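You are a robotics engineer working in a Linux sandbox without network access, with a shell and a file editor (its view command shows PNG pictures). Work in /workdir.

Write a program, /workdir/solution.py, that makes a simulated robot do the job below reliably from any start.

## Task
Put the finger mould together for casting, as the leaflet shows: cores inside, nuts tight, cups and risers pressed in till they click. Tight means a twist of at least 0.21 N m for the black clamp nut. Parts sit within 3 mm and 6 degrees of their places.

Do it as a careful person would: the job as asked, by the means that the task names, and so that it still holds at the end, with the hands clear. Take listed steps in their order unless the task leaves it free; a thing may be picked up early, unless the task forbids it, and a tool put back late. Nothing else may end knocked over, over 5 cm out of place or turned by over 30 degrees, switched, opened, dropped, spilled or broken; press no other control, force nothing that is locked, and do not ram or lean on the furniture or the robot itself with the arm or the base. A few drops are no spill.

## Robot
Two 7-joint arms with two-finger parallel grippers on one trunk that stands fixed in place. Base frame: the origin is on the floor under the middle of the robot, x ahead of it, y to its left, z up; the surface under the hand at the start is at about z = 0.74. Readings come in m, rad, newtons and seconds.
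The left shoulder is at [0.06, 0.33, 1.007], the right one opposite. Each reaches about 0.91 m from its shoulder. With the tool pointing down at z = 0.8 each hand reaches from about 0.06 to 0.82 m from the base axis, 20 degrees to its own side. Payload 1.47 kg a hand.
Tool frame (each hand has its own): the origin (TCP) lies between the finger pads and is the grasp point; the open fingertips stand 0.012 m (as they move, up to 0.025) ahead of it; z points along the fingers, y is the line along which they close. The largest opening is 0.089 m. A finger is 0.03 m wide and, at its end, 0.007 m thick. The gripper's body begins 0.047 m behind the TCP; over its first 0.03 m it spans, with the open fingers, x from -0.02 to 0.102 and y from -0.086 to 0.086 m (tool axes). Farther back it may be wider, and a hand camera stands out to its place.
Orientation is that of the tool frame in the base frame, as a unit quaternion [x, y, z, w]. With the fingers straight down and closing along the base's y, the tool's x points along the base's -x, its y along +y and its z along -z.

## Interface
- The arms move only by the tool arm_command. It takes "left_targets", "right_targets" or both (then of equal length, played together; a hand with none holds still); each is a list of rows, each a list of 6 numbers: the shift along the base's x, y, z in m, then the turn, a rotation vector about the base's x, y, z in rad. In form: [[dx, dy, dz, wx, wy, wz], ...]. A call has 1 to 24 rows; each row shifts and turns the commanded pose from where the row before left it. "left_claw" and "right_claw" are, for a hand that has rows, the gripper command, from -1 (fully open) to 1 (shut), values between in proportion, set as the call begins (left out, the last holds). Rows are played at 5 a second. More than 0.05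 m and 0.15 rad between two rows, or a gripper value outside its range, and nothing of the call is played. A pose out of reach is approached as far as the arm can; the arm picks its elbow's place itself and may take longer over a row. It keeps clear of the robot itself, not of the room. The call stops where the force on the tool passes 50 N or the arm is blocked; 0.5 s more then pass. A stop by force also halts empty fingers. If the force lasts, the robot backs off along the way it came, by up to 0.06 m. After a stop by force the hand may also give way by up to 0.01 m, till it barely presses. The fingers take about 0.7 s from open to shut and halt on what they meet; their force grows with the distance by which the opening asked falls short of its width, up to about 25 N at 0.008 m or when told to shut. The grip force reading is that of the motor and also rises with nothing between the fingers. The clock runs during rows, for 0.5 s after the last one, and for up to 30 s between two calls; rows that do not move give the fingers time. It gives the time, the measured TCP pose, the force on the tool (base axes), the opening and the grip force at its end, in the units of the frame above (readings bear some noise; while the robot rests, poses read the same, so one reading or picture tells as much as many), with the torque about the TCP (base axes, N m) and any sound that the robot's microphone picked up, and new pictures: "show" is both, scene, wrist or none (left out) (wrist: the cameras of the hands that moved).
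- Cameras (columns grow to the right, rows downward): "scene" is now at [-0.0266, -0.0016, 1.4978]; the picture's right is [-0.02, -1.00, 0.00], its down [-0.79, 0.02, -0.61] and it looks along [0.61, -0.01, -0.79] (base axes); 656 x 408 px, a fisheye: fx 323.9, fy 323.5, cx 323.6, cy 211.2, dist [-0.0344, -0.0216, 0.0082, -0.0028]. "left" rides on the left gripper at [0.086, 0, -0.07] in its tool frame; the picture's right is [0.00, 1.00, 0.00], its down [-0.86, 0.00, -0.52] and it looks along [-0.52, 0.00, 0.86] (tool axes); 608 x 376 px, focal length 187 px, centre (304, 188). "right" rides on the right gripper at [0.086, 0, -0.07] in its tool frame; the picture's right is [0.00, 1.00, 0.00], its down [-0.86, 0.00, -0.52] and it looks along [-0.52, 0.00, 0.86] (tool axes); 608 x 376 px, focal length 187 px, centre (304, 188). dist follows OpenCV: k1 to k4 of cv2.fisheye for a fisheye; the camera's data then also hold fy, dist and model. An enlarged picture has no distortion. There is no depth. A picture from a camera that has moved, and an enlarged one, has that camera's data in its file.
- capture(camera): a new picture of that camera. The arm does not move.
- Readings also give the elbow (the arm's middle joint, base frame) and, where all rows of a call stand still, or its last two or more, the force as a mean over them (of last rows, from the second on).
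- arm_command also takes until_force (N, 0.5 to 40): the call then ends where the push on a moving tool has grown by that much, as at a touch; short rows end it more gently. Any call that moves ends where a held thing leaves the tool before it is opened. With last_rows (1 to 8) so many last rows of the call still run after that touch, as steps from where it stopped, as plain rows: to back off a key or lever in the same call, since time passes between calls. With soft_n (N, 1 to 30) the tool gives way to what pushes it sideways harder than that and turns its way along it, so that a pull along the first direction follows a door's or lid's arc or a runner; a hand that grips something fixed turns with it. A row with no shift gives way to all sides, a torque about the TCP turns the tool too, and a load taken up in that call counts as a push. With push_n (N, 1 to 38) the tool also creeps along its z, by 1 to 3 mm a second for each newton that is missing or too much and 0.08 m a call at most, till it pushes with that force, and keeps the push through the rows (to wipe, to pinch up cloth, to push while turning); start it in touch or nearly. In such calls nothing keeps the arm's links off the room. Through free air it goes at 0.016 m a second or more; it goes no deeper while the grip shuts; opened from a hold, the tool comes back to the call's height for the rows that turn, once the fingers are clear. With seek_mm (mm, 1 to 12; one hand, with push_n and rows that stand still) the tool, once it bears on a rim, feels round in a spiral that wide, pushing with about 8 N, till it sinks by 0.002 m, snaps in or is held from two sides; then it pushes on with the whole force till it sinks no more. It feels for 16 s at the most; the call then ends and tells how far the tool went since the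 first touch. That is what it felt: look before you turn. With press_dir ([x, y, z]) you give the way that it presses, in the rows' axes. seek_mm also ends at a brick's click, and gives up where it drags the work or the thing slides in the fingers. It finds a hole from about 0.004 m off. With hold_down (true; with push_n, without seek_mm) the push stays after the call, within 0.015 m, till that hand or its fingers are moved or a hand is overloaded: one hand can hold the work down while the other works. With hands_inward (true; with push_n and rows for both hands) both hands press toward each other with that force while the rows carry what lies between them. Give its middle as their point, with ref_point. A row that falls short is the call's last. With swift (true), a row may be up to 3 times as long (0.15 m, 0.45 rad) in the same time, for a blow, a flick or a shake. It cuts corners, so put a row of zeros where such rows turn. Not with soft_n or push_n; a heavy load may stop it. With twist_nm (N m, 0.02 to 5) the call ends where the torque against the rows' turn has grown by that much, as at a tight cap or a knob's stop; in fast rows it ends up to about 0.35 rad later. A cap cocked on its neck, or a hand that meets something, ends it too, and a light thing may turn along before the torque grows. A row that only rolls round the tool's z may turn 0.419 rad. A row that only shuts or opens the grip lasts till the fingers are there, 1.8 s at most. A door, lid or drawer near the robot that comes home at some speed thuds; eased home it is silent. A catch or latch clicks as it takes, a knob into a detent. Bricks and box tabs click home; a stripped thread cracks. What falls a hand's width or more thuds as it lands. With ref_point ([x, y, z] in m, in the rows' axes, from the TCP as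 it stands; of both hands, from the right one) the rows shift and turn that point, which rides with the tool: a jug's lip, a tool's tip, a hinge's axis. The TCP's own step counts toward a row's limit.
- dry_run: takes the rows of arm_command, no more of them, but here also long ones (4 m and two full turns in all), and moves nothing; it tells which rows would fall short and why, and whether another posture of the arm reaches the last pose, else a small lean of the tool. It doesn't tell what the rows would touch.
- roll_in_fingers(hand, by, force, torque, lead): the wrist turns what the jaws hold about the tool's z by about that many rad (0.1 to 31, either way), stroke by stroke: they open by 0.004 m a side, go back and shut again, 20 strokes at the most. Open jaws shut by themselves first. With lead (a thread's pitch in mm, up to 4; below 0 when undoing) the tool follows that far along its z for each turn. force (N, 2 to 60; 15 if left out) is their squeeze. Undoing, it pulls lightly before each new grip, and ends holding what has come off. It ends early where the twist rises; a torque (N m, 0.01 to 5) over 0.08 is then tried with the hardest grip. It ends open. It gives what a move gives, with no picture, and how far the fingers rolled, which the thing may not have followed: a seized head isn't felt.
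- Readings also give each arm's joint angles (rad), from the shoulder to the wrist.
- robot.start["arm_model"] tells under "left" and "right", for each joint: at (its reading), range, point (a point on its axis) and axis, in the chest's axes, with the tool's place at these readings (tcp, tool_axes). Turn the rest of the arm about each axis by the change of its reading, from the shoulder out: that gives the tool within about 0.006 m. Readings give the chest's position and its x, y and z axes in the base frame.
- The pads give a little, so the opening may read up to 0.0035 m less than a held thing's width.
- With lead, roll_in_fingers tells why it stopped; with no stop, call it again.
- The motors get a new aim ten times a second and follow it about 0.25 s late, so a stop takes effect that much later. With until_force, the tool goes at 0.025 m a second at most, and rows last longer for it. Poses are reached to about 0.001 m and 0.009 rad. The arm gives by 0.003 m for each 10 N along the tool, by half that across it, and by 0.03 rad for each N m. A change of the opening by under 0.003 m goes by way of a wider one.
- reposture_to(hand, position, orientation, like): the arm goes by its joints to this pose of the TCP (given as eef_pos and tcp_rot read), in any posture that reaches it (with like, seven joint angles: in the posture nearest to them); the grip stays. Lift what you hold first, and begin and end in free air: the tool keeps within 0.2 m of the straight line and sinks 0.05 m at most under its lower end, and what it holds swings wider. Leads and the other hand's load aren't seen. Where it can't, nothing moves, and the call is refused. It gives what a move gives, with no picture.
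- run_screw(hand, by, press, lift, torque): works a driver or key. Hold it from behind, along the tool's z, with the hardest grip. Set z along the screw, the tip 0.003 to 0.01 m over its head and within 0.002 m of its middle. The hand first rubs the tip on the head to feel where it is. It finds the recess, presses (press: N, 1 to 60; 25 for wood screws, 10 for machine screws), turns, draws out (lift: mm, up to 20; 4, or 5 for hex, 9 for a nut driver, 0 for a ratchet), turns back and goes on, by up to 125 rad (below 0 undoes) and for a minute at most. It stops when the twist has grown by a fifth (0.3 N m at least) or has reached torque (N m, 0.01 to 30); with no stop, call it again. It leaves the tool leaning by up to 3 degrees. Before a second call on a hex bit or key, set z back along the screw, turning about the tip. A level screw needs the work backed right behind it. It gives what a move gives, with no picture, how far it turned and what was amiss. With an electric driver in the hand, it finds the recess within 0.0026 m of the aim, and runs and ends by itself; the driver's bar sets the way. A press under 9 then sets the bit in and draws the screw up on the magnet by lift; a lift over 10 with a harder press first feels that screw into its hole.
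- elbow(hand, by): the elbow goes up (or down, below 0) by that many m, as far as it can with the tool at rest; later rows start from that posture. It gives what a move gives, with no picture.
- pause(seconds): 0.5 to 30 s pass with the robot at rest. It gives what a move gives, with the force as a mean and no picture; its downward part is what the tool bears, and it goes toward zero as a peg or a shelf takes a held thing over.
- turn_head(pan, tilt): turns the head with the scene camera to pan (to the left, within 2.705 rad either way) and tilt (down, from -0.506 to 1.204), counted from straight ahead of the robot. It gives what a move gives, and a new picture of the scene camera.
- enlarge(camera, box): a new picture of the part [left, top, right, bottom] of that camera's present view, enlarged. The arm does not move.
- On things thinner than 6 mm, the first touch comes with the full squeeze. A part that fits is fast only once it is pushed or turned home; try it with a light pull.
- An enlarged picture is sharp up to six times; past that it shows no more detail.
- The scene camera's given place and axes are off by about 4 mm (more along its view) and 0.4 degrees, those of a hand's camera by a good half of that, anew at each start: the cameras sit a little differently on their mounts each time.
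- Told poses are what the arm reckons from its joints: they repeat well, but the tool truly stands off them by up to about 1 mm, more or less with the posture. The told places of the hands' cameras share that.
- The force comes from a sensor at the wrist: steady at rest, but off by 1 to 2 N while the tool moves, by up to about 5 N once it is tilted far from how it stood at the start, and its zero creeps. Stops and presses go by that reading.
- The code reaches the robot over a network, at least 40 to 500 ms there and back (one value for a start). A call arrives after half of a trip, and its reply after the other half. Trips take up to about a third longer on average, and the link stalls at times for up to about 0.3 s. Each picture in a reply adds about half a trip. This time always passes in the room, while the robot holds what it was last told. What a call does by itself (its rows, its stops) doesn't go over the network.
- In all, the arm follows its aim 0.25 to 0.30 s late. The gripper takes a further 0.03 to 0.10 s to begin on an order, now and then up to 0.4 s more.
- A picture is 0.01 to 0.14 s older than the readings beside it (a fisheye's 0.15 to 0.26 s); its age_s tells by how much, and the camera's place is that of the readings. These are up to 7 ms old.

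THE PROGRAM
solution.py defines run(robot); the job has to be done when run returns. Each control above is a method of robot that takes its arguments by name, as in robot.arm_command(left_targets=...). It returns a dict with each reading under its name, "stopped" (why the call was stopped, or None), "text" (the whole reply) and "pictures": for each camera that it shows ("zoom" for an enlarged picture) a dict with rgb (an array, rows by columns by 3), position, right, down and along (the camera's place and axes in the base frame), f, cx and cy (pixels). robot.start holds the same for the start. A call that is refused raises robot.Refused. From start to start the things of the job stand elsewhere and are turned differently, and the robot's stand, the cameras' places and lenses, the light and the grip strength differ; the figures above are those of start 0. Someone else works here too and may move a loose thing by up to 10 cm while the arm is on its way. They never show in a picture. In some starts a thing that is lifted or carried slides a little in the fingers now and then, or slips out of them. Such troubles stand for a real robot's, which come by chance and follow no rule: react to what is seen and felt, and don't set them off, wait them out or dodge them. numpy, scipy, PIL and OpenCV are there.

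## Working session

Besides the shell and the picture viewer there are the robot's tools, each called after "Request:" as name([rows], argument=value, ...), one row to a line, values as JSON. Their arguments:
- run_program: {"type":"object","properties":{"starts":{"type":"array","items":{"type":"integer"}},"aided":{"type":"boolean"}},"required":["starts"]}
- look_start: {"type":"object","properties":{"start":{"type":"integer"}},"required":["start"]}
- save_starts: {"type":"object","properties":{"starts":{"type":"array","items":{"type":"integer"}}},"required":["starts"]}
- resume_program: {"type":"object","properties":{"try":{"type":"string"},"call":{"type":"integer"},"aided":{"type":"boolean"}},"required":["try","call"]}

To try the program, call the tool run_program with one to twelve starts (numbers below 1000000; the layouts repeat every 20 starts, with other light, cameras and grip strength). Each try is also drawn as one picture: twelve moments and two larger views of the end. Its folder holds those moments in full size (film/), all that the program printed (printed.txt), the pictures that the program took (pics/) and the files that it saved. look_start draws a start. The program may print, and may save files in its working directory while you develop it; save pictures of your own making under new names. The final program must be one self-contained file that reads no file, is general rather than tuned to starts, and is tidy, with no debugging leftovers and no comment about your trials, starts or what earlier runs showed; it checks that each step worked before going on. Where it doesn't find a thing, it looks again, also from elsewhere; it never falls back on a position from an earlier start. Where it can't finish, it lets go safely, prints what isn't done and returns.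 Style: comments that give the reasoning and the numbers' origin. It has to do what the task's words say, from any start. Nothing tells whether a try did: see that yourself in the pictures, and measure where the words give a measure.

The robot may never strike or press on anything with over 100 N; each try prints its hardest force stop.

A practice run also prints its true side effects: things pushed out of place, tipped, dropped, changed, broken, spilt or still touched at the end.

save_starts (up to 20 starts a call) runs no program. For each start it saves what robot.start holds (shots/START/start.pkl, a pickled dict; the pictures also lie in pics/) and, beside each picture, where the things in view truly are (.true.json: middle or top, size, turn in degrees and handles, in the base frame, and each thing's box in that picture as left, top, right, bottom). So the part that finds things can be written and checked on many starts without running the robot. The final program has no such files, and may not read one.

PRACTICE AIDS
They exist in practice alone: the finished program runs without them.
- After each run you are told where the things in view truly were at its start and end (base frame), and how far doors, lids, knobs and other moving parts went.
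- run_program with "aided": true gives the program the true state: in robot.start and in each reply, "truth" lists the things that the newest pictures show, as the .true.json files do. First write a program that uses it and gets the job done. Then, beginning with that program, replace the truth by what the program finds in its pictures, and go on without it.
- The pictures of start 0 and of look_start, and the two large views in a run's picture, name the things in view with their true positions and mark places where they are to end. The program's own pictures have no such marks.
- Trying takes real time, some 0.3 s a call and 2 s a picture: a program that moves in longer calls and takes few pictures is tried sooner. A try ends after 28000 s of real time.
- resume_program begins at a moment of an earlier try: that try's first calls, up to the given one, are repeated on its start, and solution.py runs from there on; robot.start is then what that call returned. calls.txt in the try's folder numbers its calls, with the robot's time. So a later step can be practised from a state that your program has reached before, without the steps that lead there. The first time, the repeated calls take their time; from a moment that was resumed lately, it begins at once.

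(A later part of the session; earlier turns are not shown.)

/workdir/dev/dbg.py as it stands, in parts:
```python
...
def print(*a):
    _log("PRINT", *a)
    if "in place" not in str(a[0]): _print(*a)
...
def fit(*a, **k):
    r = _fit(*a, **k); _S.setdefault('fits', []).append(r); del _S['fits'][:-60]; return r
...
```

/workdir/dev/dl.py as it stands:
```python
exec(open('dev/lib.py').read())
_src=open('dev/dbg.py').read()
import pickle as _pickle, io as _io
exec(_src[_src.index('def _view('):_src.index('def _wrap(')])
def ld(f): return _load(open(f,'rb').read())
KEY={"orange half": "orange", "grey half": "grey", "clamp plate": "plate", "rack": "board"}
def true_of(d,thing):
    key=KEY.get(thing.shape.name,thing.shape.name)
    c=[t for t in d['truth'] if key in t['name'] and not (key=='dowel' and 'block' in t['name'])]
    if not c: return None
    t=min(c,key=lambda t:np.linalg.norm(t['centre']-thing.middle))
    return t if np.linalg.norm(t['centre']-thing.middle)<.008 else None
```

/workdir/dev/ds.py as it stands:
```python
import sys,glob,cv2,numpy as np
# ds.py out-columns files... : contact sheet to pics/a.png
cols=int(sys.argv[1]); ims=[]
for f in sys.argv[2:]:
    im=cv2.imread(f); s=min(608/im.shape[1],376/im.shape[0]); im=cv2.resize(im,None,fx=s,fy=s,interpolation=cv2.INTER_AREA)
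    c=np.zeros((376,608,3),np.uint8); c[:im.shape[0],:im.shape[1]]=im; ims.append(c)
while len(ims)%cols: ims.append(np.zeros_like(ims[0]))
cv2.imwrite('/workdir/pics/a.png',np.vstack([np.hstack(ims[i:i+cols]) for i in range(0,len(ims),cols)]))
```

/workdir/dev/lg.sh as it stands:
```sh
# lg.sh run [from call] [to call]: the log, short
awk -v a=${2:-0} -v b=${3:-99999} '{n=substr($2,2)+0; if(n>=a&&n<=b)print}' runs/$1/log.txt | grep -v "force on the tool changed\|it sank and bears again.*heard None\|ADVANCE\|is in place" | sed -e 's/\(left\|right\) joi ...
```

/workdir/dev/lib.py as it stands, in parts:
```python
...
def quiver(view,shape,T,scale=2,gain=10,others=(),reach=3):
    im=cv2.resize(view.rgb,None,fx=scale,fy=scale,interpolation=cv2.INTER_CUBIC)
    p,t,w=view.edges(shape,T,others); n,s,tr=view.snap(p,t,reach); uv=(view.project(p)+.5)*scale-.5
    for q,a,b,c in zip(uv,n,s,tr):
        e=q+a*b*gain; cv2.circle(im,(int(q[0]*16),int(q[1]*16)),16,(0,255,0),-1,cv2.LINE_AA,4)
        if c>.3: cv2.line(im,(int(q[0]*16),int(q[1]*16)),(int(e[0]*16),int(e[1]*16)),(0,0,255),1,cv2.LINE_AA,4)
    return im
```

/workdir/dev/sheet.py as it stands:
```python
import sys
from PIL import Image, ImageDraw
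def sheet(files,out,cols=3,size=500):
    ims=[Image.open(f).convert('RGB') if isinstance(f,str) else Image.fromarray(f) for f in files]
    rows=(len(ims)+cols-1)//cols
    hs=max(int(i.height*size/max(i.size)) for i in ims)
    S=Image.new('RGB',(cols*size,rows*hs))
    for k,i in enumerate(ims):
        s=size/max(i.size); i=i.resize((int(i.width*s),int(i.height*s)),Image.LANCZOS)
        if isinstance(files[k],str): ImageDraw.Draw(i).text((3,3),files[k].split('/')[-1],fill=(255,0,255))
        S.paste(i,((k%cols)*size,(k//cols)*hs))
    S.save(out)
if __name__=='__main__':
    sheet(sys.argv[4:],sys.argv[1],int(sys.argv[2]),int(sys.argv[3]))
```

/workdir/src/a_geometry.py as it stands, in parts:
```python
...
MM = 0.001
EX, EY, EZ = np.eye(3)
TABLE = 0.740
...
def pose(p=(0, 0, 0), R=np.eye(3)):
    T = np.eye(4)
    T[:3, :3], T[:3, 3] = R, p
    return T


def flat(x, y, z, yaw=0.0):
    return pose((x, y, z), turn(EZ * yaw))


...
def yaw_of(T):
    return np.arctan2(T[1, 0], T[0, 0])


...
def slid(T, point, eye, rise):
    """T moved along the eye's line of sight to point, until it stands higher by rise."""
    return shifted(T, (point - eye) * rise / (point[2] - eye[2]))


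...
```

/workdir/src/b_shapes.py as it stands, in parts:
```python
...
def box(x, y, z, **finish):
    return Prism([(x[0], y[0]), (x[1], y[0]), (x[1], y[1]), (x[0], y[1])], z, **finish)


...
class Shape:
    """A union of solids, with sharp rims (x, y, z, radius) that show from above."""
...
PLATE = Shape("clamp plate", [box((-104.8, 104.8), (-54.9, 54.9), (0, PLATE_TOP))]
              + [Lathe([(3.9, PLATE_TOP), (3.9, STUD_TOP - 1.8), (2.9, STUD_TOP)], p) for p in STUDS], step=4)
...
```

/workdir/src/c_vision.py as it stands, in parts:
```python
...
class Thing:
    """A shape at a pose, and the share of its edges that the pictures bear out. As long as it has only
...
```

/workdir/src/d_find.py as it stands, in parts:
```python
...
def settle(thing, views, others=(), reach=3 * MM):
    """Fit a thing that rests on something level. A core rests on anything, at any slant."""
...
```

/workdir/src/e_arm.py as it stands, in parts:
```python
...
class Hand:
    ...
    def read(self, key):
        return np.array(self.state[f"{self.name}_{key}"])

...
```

View /workdir/pics/a.png

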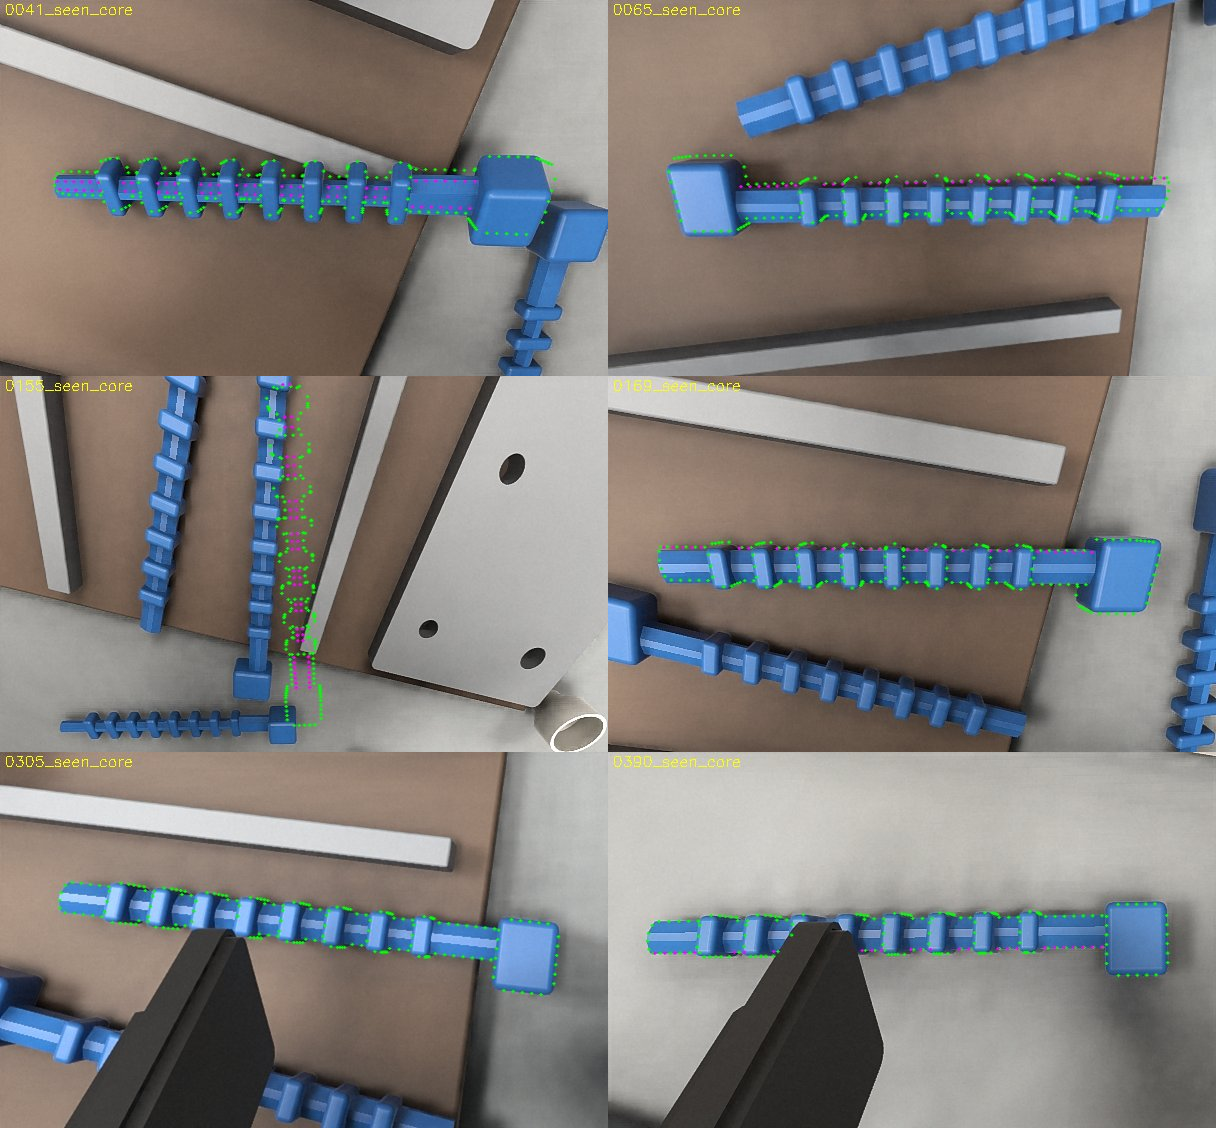

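```bash
cd /workdir; W=175 sh dev/lg.sh 018_start8 0 9999 | grep -v "calibrate\|^ *[0-9]* c[0-9]* *\. arm\|find_near.*False\|match \(dowel\|rack\)" > /tmp/l8.txt; wc -l /tmp/l8.txt; grep -n "PRINT" /tmp/l8.txt | cut -c1-110 | head -30; sed -n 10,48p /tmp/l8.txt | cut -c1-150
```

```text
273 /tmp/l8.txt
12: 122 c46 PRINT moving a riser out of the way
25: 181 c79 PRINT orange half: the orange half has left the fingers
31: 234 c95 PRINT orange half: it isn't where it seemed to be
37: 285 c112 PRINT orange half: it isn't where it seemed to be
44: 429 c172 PRINT orange half: it isn't where it seemed to be
50: 480 c189 PRINT orange half: it isn't where it seemed to be
103: 768 c330 PRINT moving a nut out of the way
117: 826 c363 PRINT the core didn't go home; it stopped 6.5 mm short
153: 1012 c452 PRINT nut: it isn't where it seemed to be
234: 1698 c647 PRINT riser: the fingers didn't close on it
238: 1744 c670 PRINT riser: the fingers didn't close on it
242: 1781 c686 PRINT riser: no hand can get at it
255: 2050 c812 PRINT riser: no hand can get at it
257: 2057 c822 PRINT riser: no hand can get at it
259: 2069 c831 PRINT riser: no hand can get at it
261: 2081 c840 PRINT riser: no hand can get at it
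264: 2206 c891 PRINT riser: no hand can get at it
266: 2213 c901 PRINT riser: no hand can get at it
268: 2227 c910 PRINT riser: no hand can get at it
270: 2240 c919 PRINT riser: no hand can get at it
271: 2240 c919 PRINT giving up: no hand can get at it
272: 2240 c919 PRINT not done: 1 x riser
 122 c46 roll [[2.72, 1.58, 1.98, 2.35], [2.51, 1.41, 2.32, 1.28]]
 122 c46 seen core 0.89 [475. -226.9 766. ] yaw 2.5 z [-0.035, -0.025, 0.999] moved [1.12 -0.58 -0.59] true[-0.04 0.09 0.16]
 122 c46 PRINT moving a riser out of the way
 122 c46 TAKE riser [519.4 65.9 746.4] yaw 149.1 z [-0.514, -0.858, 0.0]
 129 c50 seen riser 0.86 [521.3 65.9 746.4] yaw 149.5 z [-0.508, -0.861, 0.0] moved [2.02 -0.05 -0. ] true[1.39 0.43 0.41]
 142 c58 took right grip 9 open 0.0121 cpu 1.2
 142 c58 SET DOWN [390.7 251.6 746.4] yaw -3.4 z [-0.5, -0.866, 0.0] cost 7.0 tool [378. 229.5 766.2] yaw 60.0
 147 c60 in hand 0.85 shift [-1.46 0.02 -0.07] turn [-0.01 18.43 1.12] open 0.0121 true[0.64 -0.13 0.42]
 152 c62 lower short 0.3 off [-0.17 -0.08] F [0.2 -0.5 0. ] M [0.02 0.06 -0.01] [0.02 0.06 -0.02]
 161 c66 match clamp plate 0.86 [425.6 53.8 738.4] yaw -89.8 z [-0.003, -0.001, 1.0] moved [1.83 -1.95 -1.56] true[0.55 -1.2 -1.56]
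 161 c66 TAKE orange half [279.6 320. 740.7] yaw -76.9 z [0.001, -0.0, 1.0]
 166 c70 match orange half 0.97 [279.5 319.2 740.4] yaw -77.0 z [0.0, -0.001, 1.0] moved [-0.01 -0.79 -0.23] true[0.55 0.17 0.45]
 166 c70 seen orange half 0.97 [279.5 319.2 740. ] yaw -77.0 moved [-0.01 -0.8 -0.68] true[0.54 0.17 0. ]
 178 c78 took right grip 0 open 0.0381 cpu 0.3
 178 c78 PUT IN cost 0.2 tool [425.9 -31.2 776.3] yaw 90.2
 181 c79 PRINT orange half: the orange half has left the fingers
 189 c89 stock cpu 30 rack:0.96 dowel block:0.88 clutter:1.00 leaflet:1.00 clamp plate:1.00 orange half:0.62 grey half:0.97 nut:0.79 riser:0.78 riser:
 229 c91 match clamp plate 0.91 [425.5 53.8 738.7] yaw -89.7 z [-0.004, -0.0, 1.0] moved [-0.3 -0.08 -1.27] true[0.34 -1.24 -1.27]
 229 c91 TAKE orange half [279.5 269.8 740. ] yaw -75.0
 234 c95 match orange half 0.42 [283.8 256.6 740.1] yaw -75.1 z [-0.001, 0.001, 1.0] moved [4.28 -13.24 0.08] true[7.76 -9.42 -9.92]
 234 c95 seen orange half 0.42 [283.8 256.6 740. ] yaw -75.1 moved [4.28 -13.25 0. ] true[7.76 -9.43 -10. ]
 234 c95 PRINT orange half: it isn't where it seemed to be
 244 c106 stock cpu 27 rack:0.96 dowel block:0.88 clutter:1.00 leaflet:1.00 clamp plate:1.00 orange half:0.62 grey half:0.97 riser:0.79 nut:0.78 riser
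 280 c108 match clamp plate 0.88 [425.4 53.5 738.6] yaw -89.9 z [-0.002, -0.002, 1.0] moved [-0.13 -0.37 -1.4 ] true[0.32 -1.6 -1.4 ]
 280 c108 TAKE orange half [279.5 269.9 740. ] yaw -75.0
 285 c112 match orange half 0.46 [283.3 257. 740.2] yaw -75.1 z [-0.001, 0.001, 1.0] moved [3.84 -12.85 0.15] true[7.3 -8.96 -9.85]
 285 c112 seen orange half 0.46 [283.3 257. 740. ] yaw -75.1 moved [3.85 -12.86 0. ] true[7.31 -8.98 -10. ]
 285 c112 PRINT orange half: it isn't where it seemed to be
 295 c123 stock cpu 22 rack:0.96 dowel block:0.88 clutter:1.00 leaflet:1.00 clamp plate:1.00 orange half:0.63 grey half:0.97 riser:0.79 nut:0.78 riser
 295 c123 comb orange half
 424 c168 match clamp plate 0.92 [425.4 53.6 738.8] yaw -89.7 z [-0.002, -0.001, 1.0] moved [-0.01 0.09 -1.19] true[0.38 -1.44 -1.19]
 424 c168 TAKE orange half [279.5 269.8 740. ] yaw -75.0
 429 c172 match orange half 0.42 [283.9 256.6 740. ] yaw -75.1 z [-0.001, 0.0, 1.0] moved [4.42 -13.23 0.03] true[7.89 -9.38 -9.97]
 429 c172 seen orange half 0.42 [283.9 256.6 740. ] yaw -75.1 moved [4.42 -13.23 0. ] true[7.89 -9.39 -10. ]
 429 c172 PRINT orange half: it isn't where it seemed to be
 441 c183 stock cpu 23 rack:0.96 dowel block:0.88 clutter:1.00 leaflet:1.00 clamp plate:1.00 orange half:0.62 grey half:0.97 nut:0.79 riser:0.79 riser
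 476 c185 match clamp plate 0.88 [425.6 53.8 738.6] yaw -89.8 z [-0.003, -0.001, 1.0] moved [0.02 0.14 -1.36] true[0.47 -1.26 -1.36]
 476 c185 TAKE orange half [279.5 269.9 740. ] yaw -75.0
 480 c189 match orange half 0.43 [283.5 256.7 740. ] yaw -75.0 moved [4.01 -13.16 0.02] true[7.48 -9.3 -9.98]
```

```bash
cd /workdir; sed -n 49,62p /tmp/l8.txt | cut -c1-150; echo; sed -n 112,122p /tmp/l8.txt | cut -c1-160; echo;  sed -n 150,158p /tmp/l8.txt | cut -c1-160; echo; sed -n 230,243p /tmp/l8.txt | cut -c1-160; ls runs/018_start8 | grep "^d0\(089\|095\|45\|64\|66\|68\|36\)"; grep -n "c79 \|c78 " runs/018_start8/log.txt | cut -c1-250
```

```text
 480 c189 seen orange half 0.43 [283.5 256.7 740. ] yaw -75.0 moved [4.01 -13.16 0. ] true[7.48 -9.3 -10. ]
 480 c189 PRINT orange half: it isn't where it seemed to be
 492 c200 stock cpu 18 rack:0.96 dowel block:0.88 clutter:1.00 leaflet:1.00 clamp plate:1.00 orange half:0.63 grey half:0.97 nut:0.79 riser:0.78 riser
 522 c203 match clamp plate 0.98 [426.6 57.1 738.5] yaw -89.9 z [-0.002, 0.005, 1.0] moved [0.97 3.49 -1.46] true[1.52 2.26 -1.46]
 522 c203 TAKE orange half [279.5 269.9 740. ] yaw -75.0
 529 c208 match orange half 0.95 [277.1 267. 750.8] yaw -77.6 z [-0.025, 0.104, 0.994] moved [-2.54 -2.05 10.75] true[0.92 1.82 0.75]
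 529 c208 seen orange half 0.95 [277.1 267. 750.8] yaw -77.6 z [-0.025, 0.104, 0.994] moved [-2.54 -2.05 10.75] true[0.92 1.82 0.75]
 547 c216 took right grip 0 open 0.0381 cpu 0.6
 547 c216 PUT IN cost 0.2 tool [426.7 -27.9 776.3] yaw 90.1
 550 c218 match clamp plate 0.89 [425.4 54.9 739.9] yaw -90.1 z [0.005, -0.001, 1.0] moved [-1.06 -2.23 -0.12] true[0.52 -0.13 -0.12]
 553 c220 in hand 0.90 shift [0.25 -0.18 0.46] turn [1.09 -8.97 0.11] open 0.0381 true[-0.05 -0.19 0.45]
 558 c222 lower short 56.7 off [0.33 0.18] F [0.6 -0.3 -2.7] M [-0.16 0.11 -0.02] [-0.12 0.11 0. ]
 566 c223 . seek: [-0.003, -0.0024, -0.0559] 
 570 c226 check 0.83 off [-1.11 -1.39 0.49] z [0.01 0. 1. ] true[1.58 1.1 -0. ]

 815 c358 took right grip 0 open 0.016 cpu 0.6
 815 c358 PUT IN cost 0.4 tool [356.1 90.2 795.1] yaw 0.1
 820 c360 match orange half 0.83 [424.9 56. 750.2] yaw -89.9 z [-0.002, 0.001, 1.0] moved [-0.19 -0.26 0.17] true[-0.11 0.05 0.17]
 820 c361 in hand 0.75 shift [-0.05 0.03 -0.04] turn [1.18 13.11 -6.75] open 0.016 true[-0.83 0.89 -0.05]
 826 c363 lower short 6.5 off [0.36 0.5 ] F [0.5 -0.4 -1.3] M [0.08 0.09 0. ] [0.02 0.09 0.02]
 826 c363 PRINT the core didn't go home; it stopped 6.5 mm short
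 830 c366 match orange half 0.87 [425. 56.2 750.2] yaw -89.9 z [-0.003, 0.001, 1.0] moved [0.06 0.15 0.21] true[-0.04 0.2 0.21]
 830 c367 in hand 0.77 shift [-0.09 0.06 -0.01] turn [1.55 14.09 1.19] open 0.016 true[-0.35 0.43 0.04]
 837 c369 lower short 0.5 off [-0. -0.08] F [0.2 -0.8 -0.3] M [0.04 0.09 0.01] [0.06 -0.06 0. ]
 841 c372 check 0.85 off [1.02 0.45 1.59] z [-0.03 0.01 1. ] true[-0.96 0.18 0.2 ]
 854 c376 match orange half 0.89 [424.5 56.4 750.1] yaw -89.8 z [-0.0, 0.001, 1.0] moved [-0.51 0.2 0.11] true[-0.53 0.39 0.11]

 1003 c445 . dry left hand would fall short: row 18, 19 (row 18: the arm would meet the other arm; short by 0.04 m and 0.209 rad; no clear posture reaches the l
 1005 c447 . dry left hand would fall short: row 18, 19 (row 18: the arm would meet the other arm; short by 0.04 m and 0.209 rad; no clear posture reaches the l
 1012 c451 seen nut 0.07 [429.3 643.3 740. ] yaw -23.8 moved [-4.1 -1.11 -5.23] 
 1012 c452 PRINT nut: it isn't where it seemed to be
 1021 c462 stock cpu 26 rack:0.96 dowel block:0.88 clutter:1.00 leaflet:1.00 clamp plate:1.00 orange half:1.00 dowel:1.00 dowel:1.00 core:1.00 core:1.00 core:1.
 1021 c462 TAKE nut [563. -65. 740.] yaw -135.0
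 1060 c467 seen nut 0.90 [562.9 -63.4 740. ] yaw -134.2 moved [-0.06 1.63 0. ] 
 1071 c474 took left grip 0 open 0.0308 cpu 0.4
 1071 c474 PUT IN cost 0.1 tool [425.4 -27. 823.9] yaw 0.1

 1670 c630 in hand 0.85 shift [-0.9 0. -0.07] turn [-0.01 8.91 0.18] open 0.0121 true[1.02 -0.19 0.61]
 1676 c632 lower short -0.1 off [0.68 0.27] F [-0.8 -0.9 0.5] M [0.13 -0.08 0. ] [0.09 -0.08 0. ]
 1679 c634 TAKE riser [332.3 284.6 746.4] yaw 56.6 z [0.5, -0.866, 0.0]
 1685 c639 seen riser 0.94 [333.1 284.6 746.5] yaw 30.1 z [0.502, -0.865, 0.0] moved [0.91 0.03 0.04] true[0.91 0.03 0.45]
 1698 c647 PRINT riser: the fingers didn't close on it
 1707 c658 stock cpu 8 rack:0.96 dowel block:0.88 clutter:1.00 leaflet:1.00 clamp plate:1.00 orange half:1.00 dowel:1.00 dowel:1.00 core:1.00 core:1.00 core:1.0
 1707 c658 TAKE riser [331.8 285.4 746.4] yaw 29.9 z [0.499, -0.867, 0.0]
 1732 c663 seen riser 0.93 [332.9 284.6 746.4] yaw -149.9 z [0.502, -0.865, 0.0] moved [1.2 -0.83 0. ] true[0.69 0.02 0.41]
 1744 c670 PRINT riser: the fingers didn't close on it
 1753 c681 stock cpu 11 rack:0.96 dowel block:0.88 clutter:1.00 leaflet:1.00 clamp plate:1.00 orange half:1.00 dowel:1.00 dowel:1.00 core:1.00 core:1.00 core:1.
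 1753 c681 TAKE riser [331.8 285.4 746.4] yaw 29.9 z [0.499, -0.867, 0.0]
 1781 c686 seen riser 0.94 [332.9 284.8 742.8] yaw -59.8 z [0.502, -0.864, 0.038] moved [1.14 -0.58 -2.81] true[0.62 0.26 -2.4 ]
 1781 c686 PRINT riser: no hand can get at it
 1791 c697 stock cpu 7 rack:0.96 dowel block:0.88 clutter:1.00 leaflet:1.00 clamp plate:1.00 orange half:1.00 dowel:1.00 dowel:1.00 core:1.00 core:1.00 core:1.0
d0089_survey.jpg
d0095_match_orange_half.jpg
d0095_seen_orange_half.jpg
d0360_match_orange_half.jpg
d0361_hand_core.jpg
d0366_match_orange_half.jpg
d0367_hand_core.jpg
d0451_seen_nut.jpg
d0452_near.jpg
d0663_seen_riser.jpg
d0681_survey.jpg
d0686_seen_riser.jpg
30:   178 c78   took right grip 0 open 0.0381 cpu 0.3
31:   178 c78   PUT IN cost 0.2 tool [425.9 -31.2 776.3] yaw 90.2 z [0.0, 0.0, -1.0]
32:   181 c79      . arm_command stopped in row 12 (right hand): the held thing left the tool; the commanded pose is now the measured one heard None
33:   181 c79  PRINT orange half: the orange half has left the fingers
34:   181 c79  ADVANCE orange half
```

```bash
cd /workdir; awk '{n=substr($2,2)+0; if(n>=615&&n<=686)print}' runs/018_start8/log.txt | cut -c1-210 | grep -v stock; python3 dev/ds.py 2 runs/018_start8/d0095_seen_orange_half.jpg runs/018_start8/d0451_seen_nut.jpg runs/018_start8/d0663_seen_riser.jpg runs/018_start8/d0686_seen_riser.jpg; sed -n 1,400p runs/018_start8/calls.txt | head -3; grep -n "^64[0-9]\b\|^ *64[0-9]\b" runs/018_start8/calls.txt | cut -c1-250
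```

```text
  1646 c615     . dry right hand would fall short: row 8 (row 8: the arm would meet the other arm; short by 0.002 m and 0.07 rad; no clear posture reaches the last pose from here; it does with the tool turned b
  1648 c617     . dry right hand would fall short: row 8 (row 8: the arm would meet the other arm; short by 0.002 m and 0.07 rad; no clear posture reaches the last pose from here; it does with the tool turned b
  1653 c621   seen riser 0.93 [367.8 265.2 746.5] yaw 89.4 z [-1.0, 0.011, 0.0] moved [ 3.34 -0.56  0.04] true[0.34 0.44 0.45]
  1664 c628  took right grip 9 open 0.0121 cpu 2.1
  1664 c628  SET DOWN [332.3 284.6 746.4] yaw 56.6 z [0.5, -0.866, 0.0] cost 11.9 tool [345.  262.5 766.2] yaw 120.0 z [-0.0, -0.0, -1.0]
  1670 c630   in hand 0.85 shift [-0.9   0.   -0.07] turn [-0.01  8.91  0.18] open 0.0121 true[ 1.02 -0.19  0.61]
  1676 c632      . arm_command stopped in row 11 (right hand): the force on the tool changed by as much as was asked; the commanded pose now lies on the row's line, as far along as the tool got heard None
  1676 c632   lower short -0.1 off [0.68 0.27] F [-0.8 -0.9  0.5] M [ 0.13 -0.08  0.  ] [ 0.09 -0.08  0.  ]
  1679 c634  TAKE riser [332.3 284.6 746.4] yaw 56.6 z [0.5, -0.866, 0.0]
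  1685 c639   seen riser 0.94 [333.1 284.6 746.5] yaw 30.1 z [0.502, -0.865, 0.0] moved [0.91 0.03 0.04] true[0.91 0.03 0.45]
  1694 c645     . arm_command stopped in row 6 (right hand): the force on the tool changed by as much as was asked; the commanded pose now lies on the row's line, as far along as the tool got heard None
  1698 c647 PRINT riser: the fingers didn't close on it
  1698 c647 ADVANCE riser
  1707 c658  TAKE riser [331.8 285.4 746.4] yaw 29.9 z [0.499, -0.867, 0.0]
  1732 c663   seen riser 0.93 [332.9 284.6 746.4] yaw -149.9 z [0.502, -0.865, 0.0] moved [ 1.2  -0.83  0.  ] true[0.69 0.02 0.41]
  1740 c668     . arm_command stopped in row 6 (right hand): the force on the tool changed by as much as was asked; the commanded pose now lies on the row's line, as far along as the tool got heard None
  1744 c670 PRINT riser: the fingers didn't close on it
  1744 c670 ADVANCE riser
  1753 c681  TAKE riser [331.8 285.4 746.4] yaw 29.9 z [0.499, -0.867, 0.0]
  1781 c686   seen riser 0.94 [332.9 284.8 742.8] yaw -59.8 z [0.502, -0.864, 0.038] moved [ 1.14 -0.58 -2.81] true[ 0.62  0.26 -2.4 ]
  1781 c686 PRINT riser: no hand can get at it
  1781 c686 ADVANCE riser
1 0.2 s enlarge
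2 0.9 s enlarge
3 6.9 s arm_command
640:640 1687.8 s elbow
641:641 1688.2 s dry_run
642:642 1688.6 s dry_run
643:643 1690.7 s arm_command
644:644 1692.2 s arm_command
645:645 1694.2 s arm_command
646:646 1695.4 s arm_command
647:647 1697.7 s arm_command
648:648 1703.8 s arm_command
649:649 1705.8 s arm_command
```

View /workdir/pics/a.png

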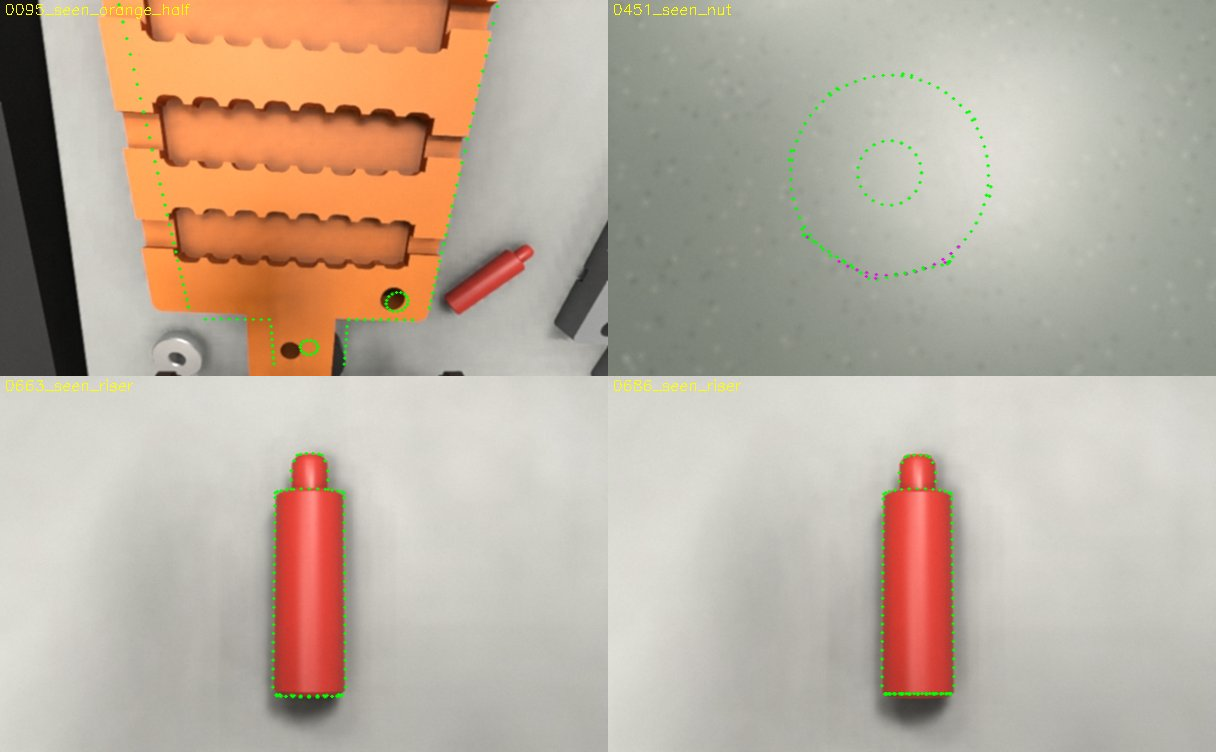

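```bash
cd /workdir; for r in runs/017_* runs/018_*; do echo $r; grep -B2 "took\|didn't close" $r/log.txt | grep -A1 "force on the tool" | grep "took\|close" | cut -c1-90; done; grep -h "took" runs/017_*/log.txt runs/018_*/log.txt | awk '{print $6,$8}' | sort | uniq -c | sort -k3 | awk '$2>3' | head -30
```

```text
runs/017_start0
runs/017_start13
runs/017_start5
runs/017_start7
runs/018_start11
runs/018_start14
runs/018_start6
runs/018_start8
  1698 c647 PRINT riser: the fingers didn't close on it
  1744 c670 PRINT riser: the fingers didn't close on it
      1 23 0.0099
      1 7 0.0099
      1 22 0.01
      1 31 0.01
      1 35 0.01
      2 15 0.01
      2 19 0.01
      1 7 0.0119
      1 8 0.0119
      1 7 0.0121
      2 9 0.0121
      1 9 0.0124
      1 16 0.0127
      1 21 0.0128
      1 38 0.0156
      2 41 0.0156
      2 6 0.016
      1 4 0.0264
      1 5 0.0264
      1 9 0.0267
```

```bash
cd /workdir; cat dev/ed.py; cat dev/lib.py | head -30; cat > /tmp/t1.py <<'E'
exec(open('dev/dl.py').read())
import glob
np.set_printoptions(precision=2,suppress=True,linewidth=200)
for f in sorted(glob.glob('runs/018_*/v*m.pkl')):
    d=ld(f); th=d['found']
    if th.shape is not PLATE: continue
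    t=true_of(d,th)
    if t is None: continue
    v=d['view']; c=np.array(t['centre'])
    T=slid(th.pose,th.pose[:3,3]+.01*EZ,v.eye,TABLE-th.pose[2,3])
    tight=fit(PLATE,flat(*th.pose[:2,3],TABLE,yaw_of(th.pose)),[v],(.02,.02,1e-4),(1e-3,1e-3,.3),2*MM)
    print(f[5:],f"{th.score:.2f}",'eye',(v.eye-c)*1000//1,'raw',(th.pose[:2,3]-c[:2])*1000,'dz',round((th.pose[2,3]-TABLE)*1000,1),'slid',(T[:2,3]-c[:2])*1000,'tight',(tight.pose[:2,3]-c[:2])*1000,f"{tight.score:.2f}")
E
python3 /tmp/t1.py
```

```text
def ed(name,*pairs):
    import glob
    p=glob.glob(f'/workdir/src/{name}_*.py')[0] if len(name)==1 else name; s=open(p).read()
    for a,b in zip(pairs[::2],pairs[1::2]):
        assert s.count(a)==1,(s.count(a),a); s=s.replace(a,b)
    open(p,'w').write(s)
import sys,pickle,glob,json,time,os
sys.path.insert(0,'/workdir/dev')
for _f in sorted(glob.glob('/workdir/src/*.py')): exec(compile(open(_f).read(),_f,'exec'))
from PIL import Image
from sheet import sheet
np.set_printoptions(precision=3,suppress=True,linewidth=160)
def mount0(h):
    c=pickle.load(open('/workdir/dev/cal0.pkl','rb'))[h]; return pose(c[:3]*MM,turn(c[3:6]*MM).T)
def draw(view,fits,scale=1,crop=None,others=()):
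    im=cv2.resize(view.rgb,None,fx=scale,fy=scale,interpolation=cv2.INTER_CUBIC); U=[]
    for f in fits:
        p,t,w=view.edges(f.shape,f.pose,others)
        if len(p)==0: continue
        uv=(view.project(p)+.5)*scale-.5; U.append(uv)
        for q,ww in zip(uv,w): cv2.circle(im,(int(q[0]*16),int(q[1]*16)),14,(0,255,0) if ww>.9 else (255,0,255),-1,cv2.LINE_AA,4)
    if crop and U:
        U=np.vstack(U); a=np.maximum(U.min(0)-crop,0).astype(int); b=(U.max(0)+crop).astype(int); im=im[a[1]:b[1],a[0]:b[0]]
    return im
def show(T): return f"{np.round(T[:3,3]*1000,2)} yaw {np.degrees(yaw_of(T)):.2f} z {np.round(T[:3,2],4)}"
def quiver(view,shape,T,scale=2,gain=10,others=(),reach=3):
    im=cv2.resize(view.rgb,None,fx=scale,fy=scale,interpolation=cv2.INTER_CUBIC)
    p,t,w=view.edges(shape,T,others); n,s,tr=view.snap(p,t,reach); uv=(view.project(p)+.5)*scale-.5
    for q,a,b,c in zip(uv,n,s,tr):
        e=q+a*b*gain; cv2.circle(im,(int(q[0]*16),int(q[1]*16)),16,(0,255,0),-1,cv2.LINE_AA,4)
        if c>.3: cv2.line(im,(int(q[0]*16),int(q[1]*16)),(int(e[0]*16),int(e[1]*16)),(0,0,255),1,cv2.LINE_AA,4)
    return im
018_start11/v0024m.pkl 0.77 eye [ 71.  41. 229.] raw [-1.02  0.24] dz -1.0 slid [-0.73  0.41] tight [-1.19  0.52] 0.74
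018_start11/v0049m.pkl 0.91 eye [ -2.   0. 141.] raw [ 0.05 -1.34] dz -1.1 slid [ 0.04 -1.33] tight [ 0.71 -0.37] 0.89
018_start11/v0063m.pkl 0.95 eye [-160.    1.  141.] raw [ 0.18 -0.17] dz 0.0 slid [ 0.23 -0.17] tight [-0.1  -0.03] 0.95
018_start14/v0022m.pkl 0.76 eye [ 69. -36. 227.] raw [-0.07  0.82] dz -1.0 slid [0.21 0.67] tight [0.05 1.05] 0.73
018_start14/v0047m.pkl 0.85 eye [ -1.   2. 142.] raw [ 0.05 -1.73] dz -1.1 slid [ 0.05 -1.71] tight [ 0.79 -0.17] 0.77
018_start14/v0060m.pkl 0.91 eye [-161.   -2.  142.] raw [ 0.12 -1.1 ] dz -0.0 slid [ 0.08 -1.1 ] tight [-0.24 -0.98] 0.91
018_start6/v0021m.pkl 0.98 eye [ 67. -39. 231.] raw [-0.07  0.03] dz -0.6 slid [ 0.09 -0.06] tight [-0.    0.04] 0.96
018_start6/v0089m.pkl 0.76 eye [  0.  -2. 141.] raw [ 1.89 -1.73] dz -0.7 slid [ 1.88 -1.73] tight [ 1.95 -0.88] 0.83
018_start6/v0102m.pkl 0.93 eye [-157.   -3.  142.] raw [ 1.58 -0.72] dz 0.0 slid [ 1.62 -0.72] tight [ 1.43 -0.63] 0.93
018_start8/v0026m.pkl 0.99 eye [ 66. -42. 230.] raw [-1.28  0.76] dz -0.9 slid [-1.03  0.6 ] tight [-1.18  0.25] 0.73
018_start8/v0066m.pkl 0.86 eye [  0.   2. 144.] raw [ 0.64 -1.16] dz -1.6 slid [ 0.64 -1.13] tight [1.32 0.15] 0.80
018_start8/v0091m.pkl 0.91 eye [  2.   1. 143.] raw [ 0.46 -1.23] dz -1.3 slid [ 0.47 -1.21] tight [-0.09 -0.48] 0.83
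018_start8/v0108m.pkl 0.88 eye [  1.   0. 143.] raw [ 0.39 -1.53] dz -1.4 slid [ 0.4  -1.51] tight [-0.17 -0.63] 0.79
018_start8/v0168m.pkl 0.92 eye [  1.  -2. 144.] raw [ 0.45 -1.41] dz -1.2 slid [ 0.46 -1.4 ] tight [-0.05 -0.65] 0.84
018_start8/v0185m.pkl 0.88 eye [  1.  -1. 144.] raw [ 0.56 -1.23] dz -1.4 slid [ 0.56 -1.23] tight [ 1.27 -0.13] 0.85
018_start8/v0203m.pkl 0.98 eye [  0.  -3. 143.] raw [1.58 2.1 ] dz -1.5 slid [1.58 2.06] tight [1.9 0.9] 0.87
018_start8/v0218m.pkl 0.89 eye [-157.    2.  143.] raw [ 0.37 -0.11] dz -0.1 slid [ 0.25 -0.1 ] tight [-0.05  0.12] 0.88
```

```bash
cd /workdir; cat > /tmp/t2.py <<'E'
exec(open('dev/dl.py').read())
ims=[]
for f in ['018_start8/v0203m','018_start8/v0066m','018_start8/v0026m','018_start8/v0218m']:
    d=ld(f'runs/{f}.pkl'); th=d['found']; t=true_of(d,th); v=d['view']; c=np.array(t['centre'])
    T=flat(c[0],c[1],TABLE,np.radians(t['yaw_deg']) if 'yaw_deg' in t else yaw_of(th.pose))
    if not ims: print(t)
    ims.append(quiver(v,PLATE,T,scale=1.25,gain=6,reach=6))
cv2.imwrite('pics/a.png',np.vstack([np.hstack(ims[:2]),np.hstack(ims[2:])])[...,::-1])
E
python3 /tmp/t2.py
```

```text
{'name': 'clamp plate', 'centre': [0.425, 0.055, 0.773], 'size': [0.21, 0.11, 0.066], 'yaw': -90.0, 'tilt': 0, 'foot_top_z': [0.74, 0.806]}
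```

View /workdir/pics/a.png

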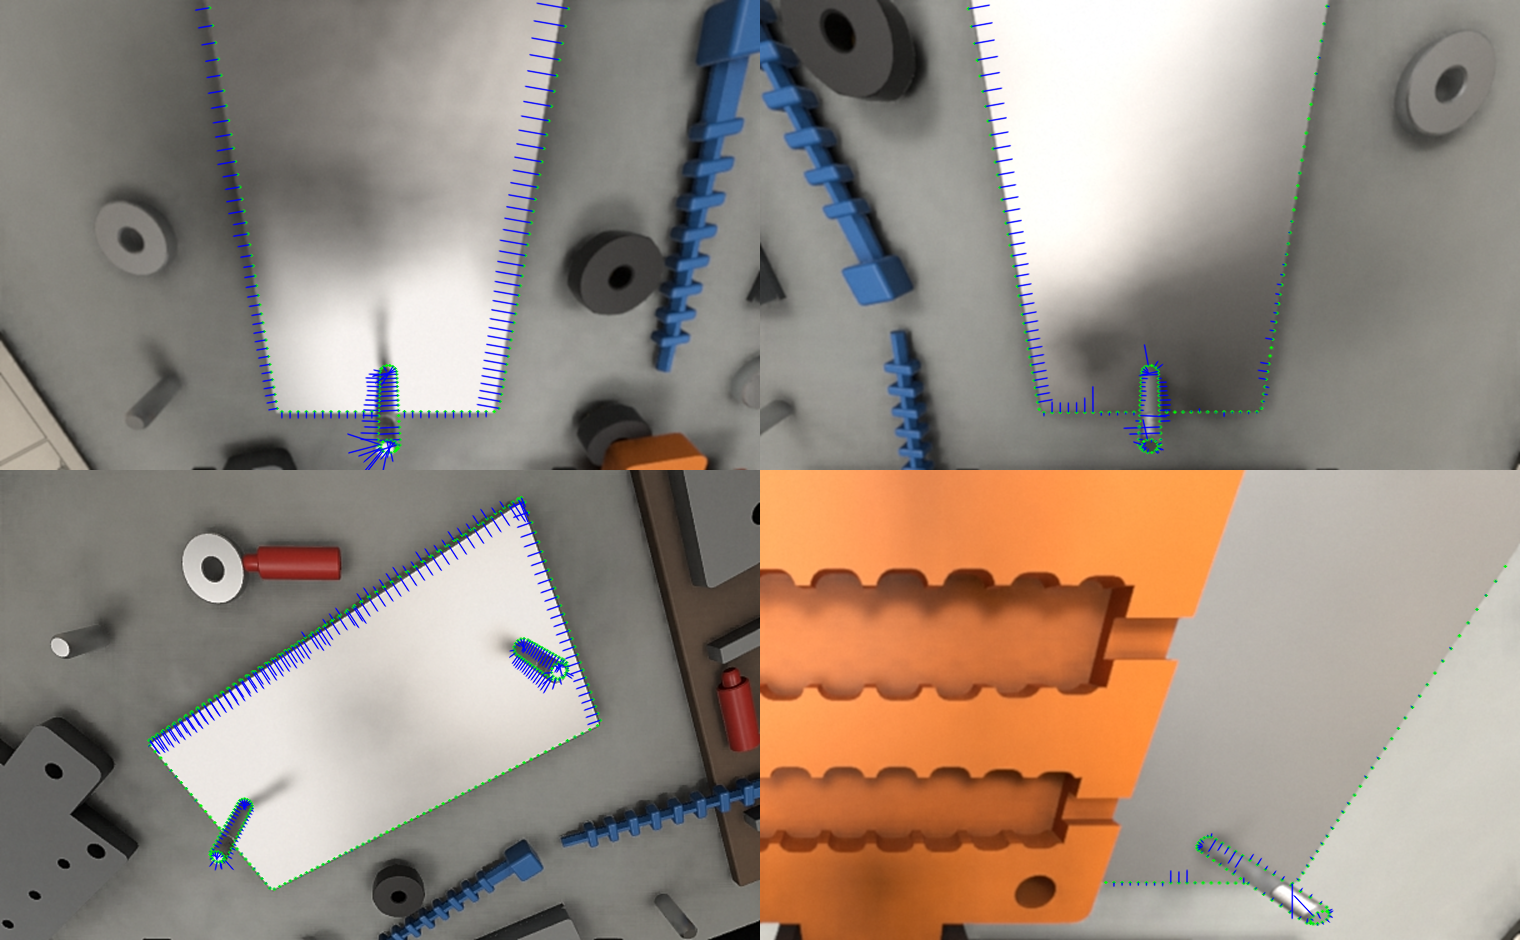

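```bash
cd /workdir; cat > /tmp/t3.py <<'E'
exec(open('dev/dl.py').read())
import glob
np.set_printoptions(precision=2,suppress=True,linewidth=200)
D=[]
for f in sorted(glob.glob('runs/01[78]_*/v*m.pkl')):
    try: d=ld(f)
    except Exception as e: continue
    th=d['found']
    if th.shape is not PLATE: continue
    t=true_of(d,th)
    if t is None: continue
    D.append((f,d,np.array(t['centre'])))
print(len(D))
for name,(a,b,h,r) in dict(now=(104.8,54.9,10,0),r1=(105,55,10,1),r15=(105,55,10,1.5),r2=(105,55,10,2),h9=(105,55,9,0),small=(104.5,54.5,10,0),small2=(104.3,54.3,10,0)).items():
    S=Shape('p',[box((-a,a),(-b,b),(0,h),rounding=r)]+PLATE.solids[1:],step=4)
    out=[]
    for f,d,c in D:
        th=Thing(S,flat(*d['found'].pose[:2,3],TABLE,yaw_of(d['found'].pose)))
        x=settle(settle(th,[d['view']],(),3*MM),[d['view']],(),1.5*MM)
        out.append([*(x.pose[:3,3]-[c[0],c[1],TABLE])*1000,x.score])
    out=np.array(out); print(name,'mean',out.mean(0),'rms',np.sqrt((out[:,:3]**2).mean(0)),'dz',out[:,2].round(1))
E
python3 /tmp/t3.py
```

```text
26
now mean [ 0.36 -0.04 -0.62  0.88] rms [0.86 1.14 0.8 ] dz [-0.5 -0.  -0.1 -0.5  0.3 -0.5 -0.  -0.8 -0.2 -1.  -0.9  0.  -1.  -0.7 -0.  -0.6 -0.6  0.  -0.7 -1.5 -1.1 -1.4 -1.2 -1.3 -1.5 -0.1]
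r1 mean [ 0.49 -0.05 -0.53  0.88] rms [0.85 1.19 0.77] dz [-0.3  0.2  0.1 -0.3  0.3 -0.2  0.1 -0.6 -0.1 -0.7 -1.1  0.1 -0.8 -1.3  0.  -0.3 -1.3  0.  -0.8 -1.3 -1.2 -1.1 -1.  -1.2 -1.1 -0.1]
r15 mean [ 0.51 -0.   -0.34  0.88] rms [0.91 1.13 0.58] dz [-0.1  0.3  0.2 -0.   0.2  0.   0.1 -0.3  0.1 -0.5 -0.9  0.2 -0.6 -1.   0.1 -0.  -1.1  0.  -0.6 -1.  -1.  -0.7 -0.7 -0.9 -0.7 -0. ]
r2 mean [ 0.56  0.12 -0.14  0.87] rms [0.98 0.99 0.37] dz [ 0.2  0.3  0.2  0.2  0.1  0.3  0.2 -0.1  0.1 -0.2 -0.5  0.2 -0.3 -0.6  0.1  0.2 -0.9  0.1 -0.4 -0.6 -0.6 -0.3 -0.3 -0.5 -0.3  0. ]
h9 mean [ 0.52 -0.03 -0.44  0.88] rms [0.97 1.2  0.7 ] dz [-0.2  0.4  0.2 -0.1  0.2 -0.1  0.2 -0.5  0.1 -0.6 -1.   0.2 -0.7 -1.2  0.2 -0.3 -1.3  0.  -0.7 -1.2 -1.1 -1.  -0.9 -1.  -0.9  0.1]
small mean [ 0.42 -0.   -0.33  0.92] rms [0.85 1.02 0.48] dz [-0.2  0.1  0.  -0.1  0.3 -0.1  0.  -0.4 -0.1 -0.6 -0.7  0.1 -0.7 -0.8 -0.  -0.1 -1.  -0.  -0.8 -0.8 -0.7 -0.5 -0.5 -0.6 -0.4 -0.1]
small2 mean [ 0.47  0.1  -0.    0.93] rms [0.88 0.88 0.21] dz [ 0.3  0.2  0.1  0.4  0.3  0.4  0.1 -0.1  0.  -0.2 -0.1  0.  -0.3 -0.2  0.   0.2 -0.5  0.  -0.3 -0.2 -0.2  0.1  0.1 -0.1  0.1 -0.1]
```

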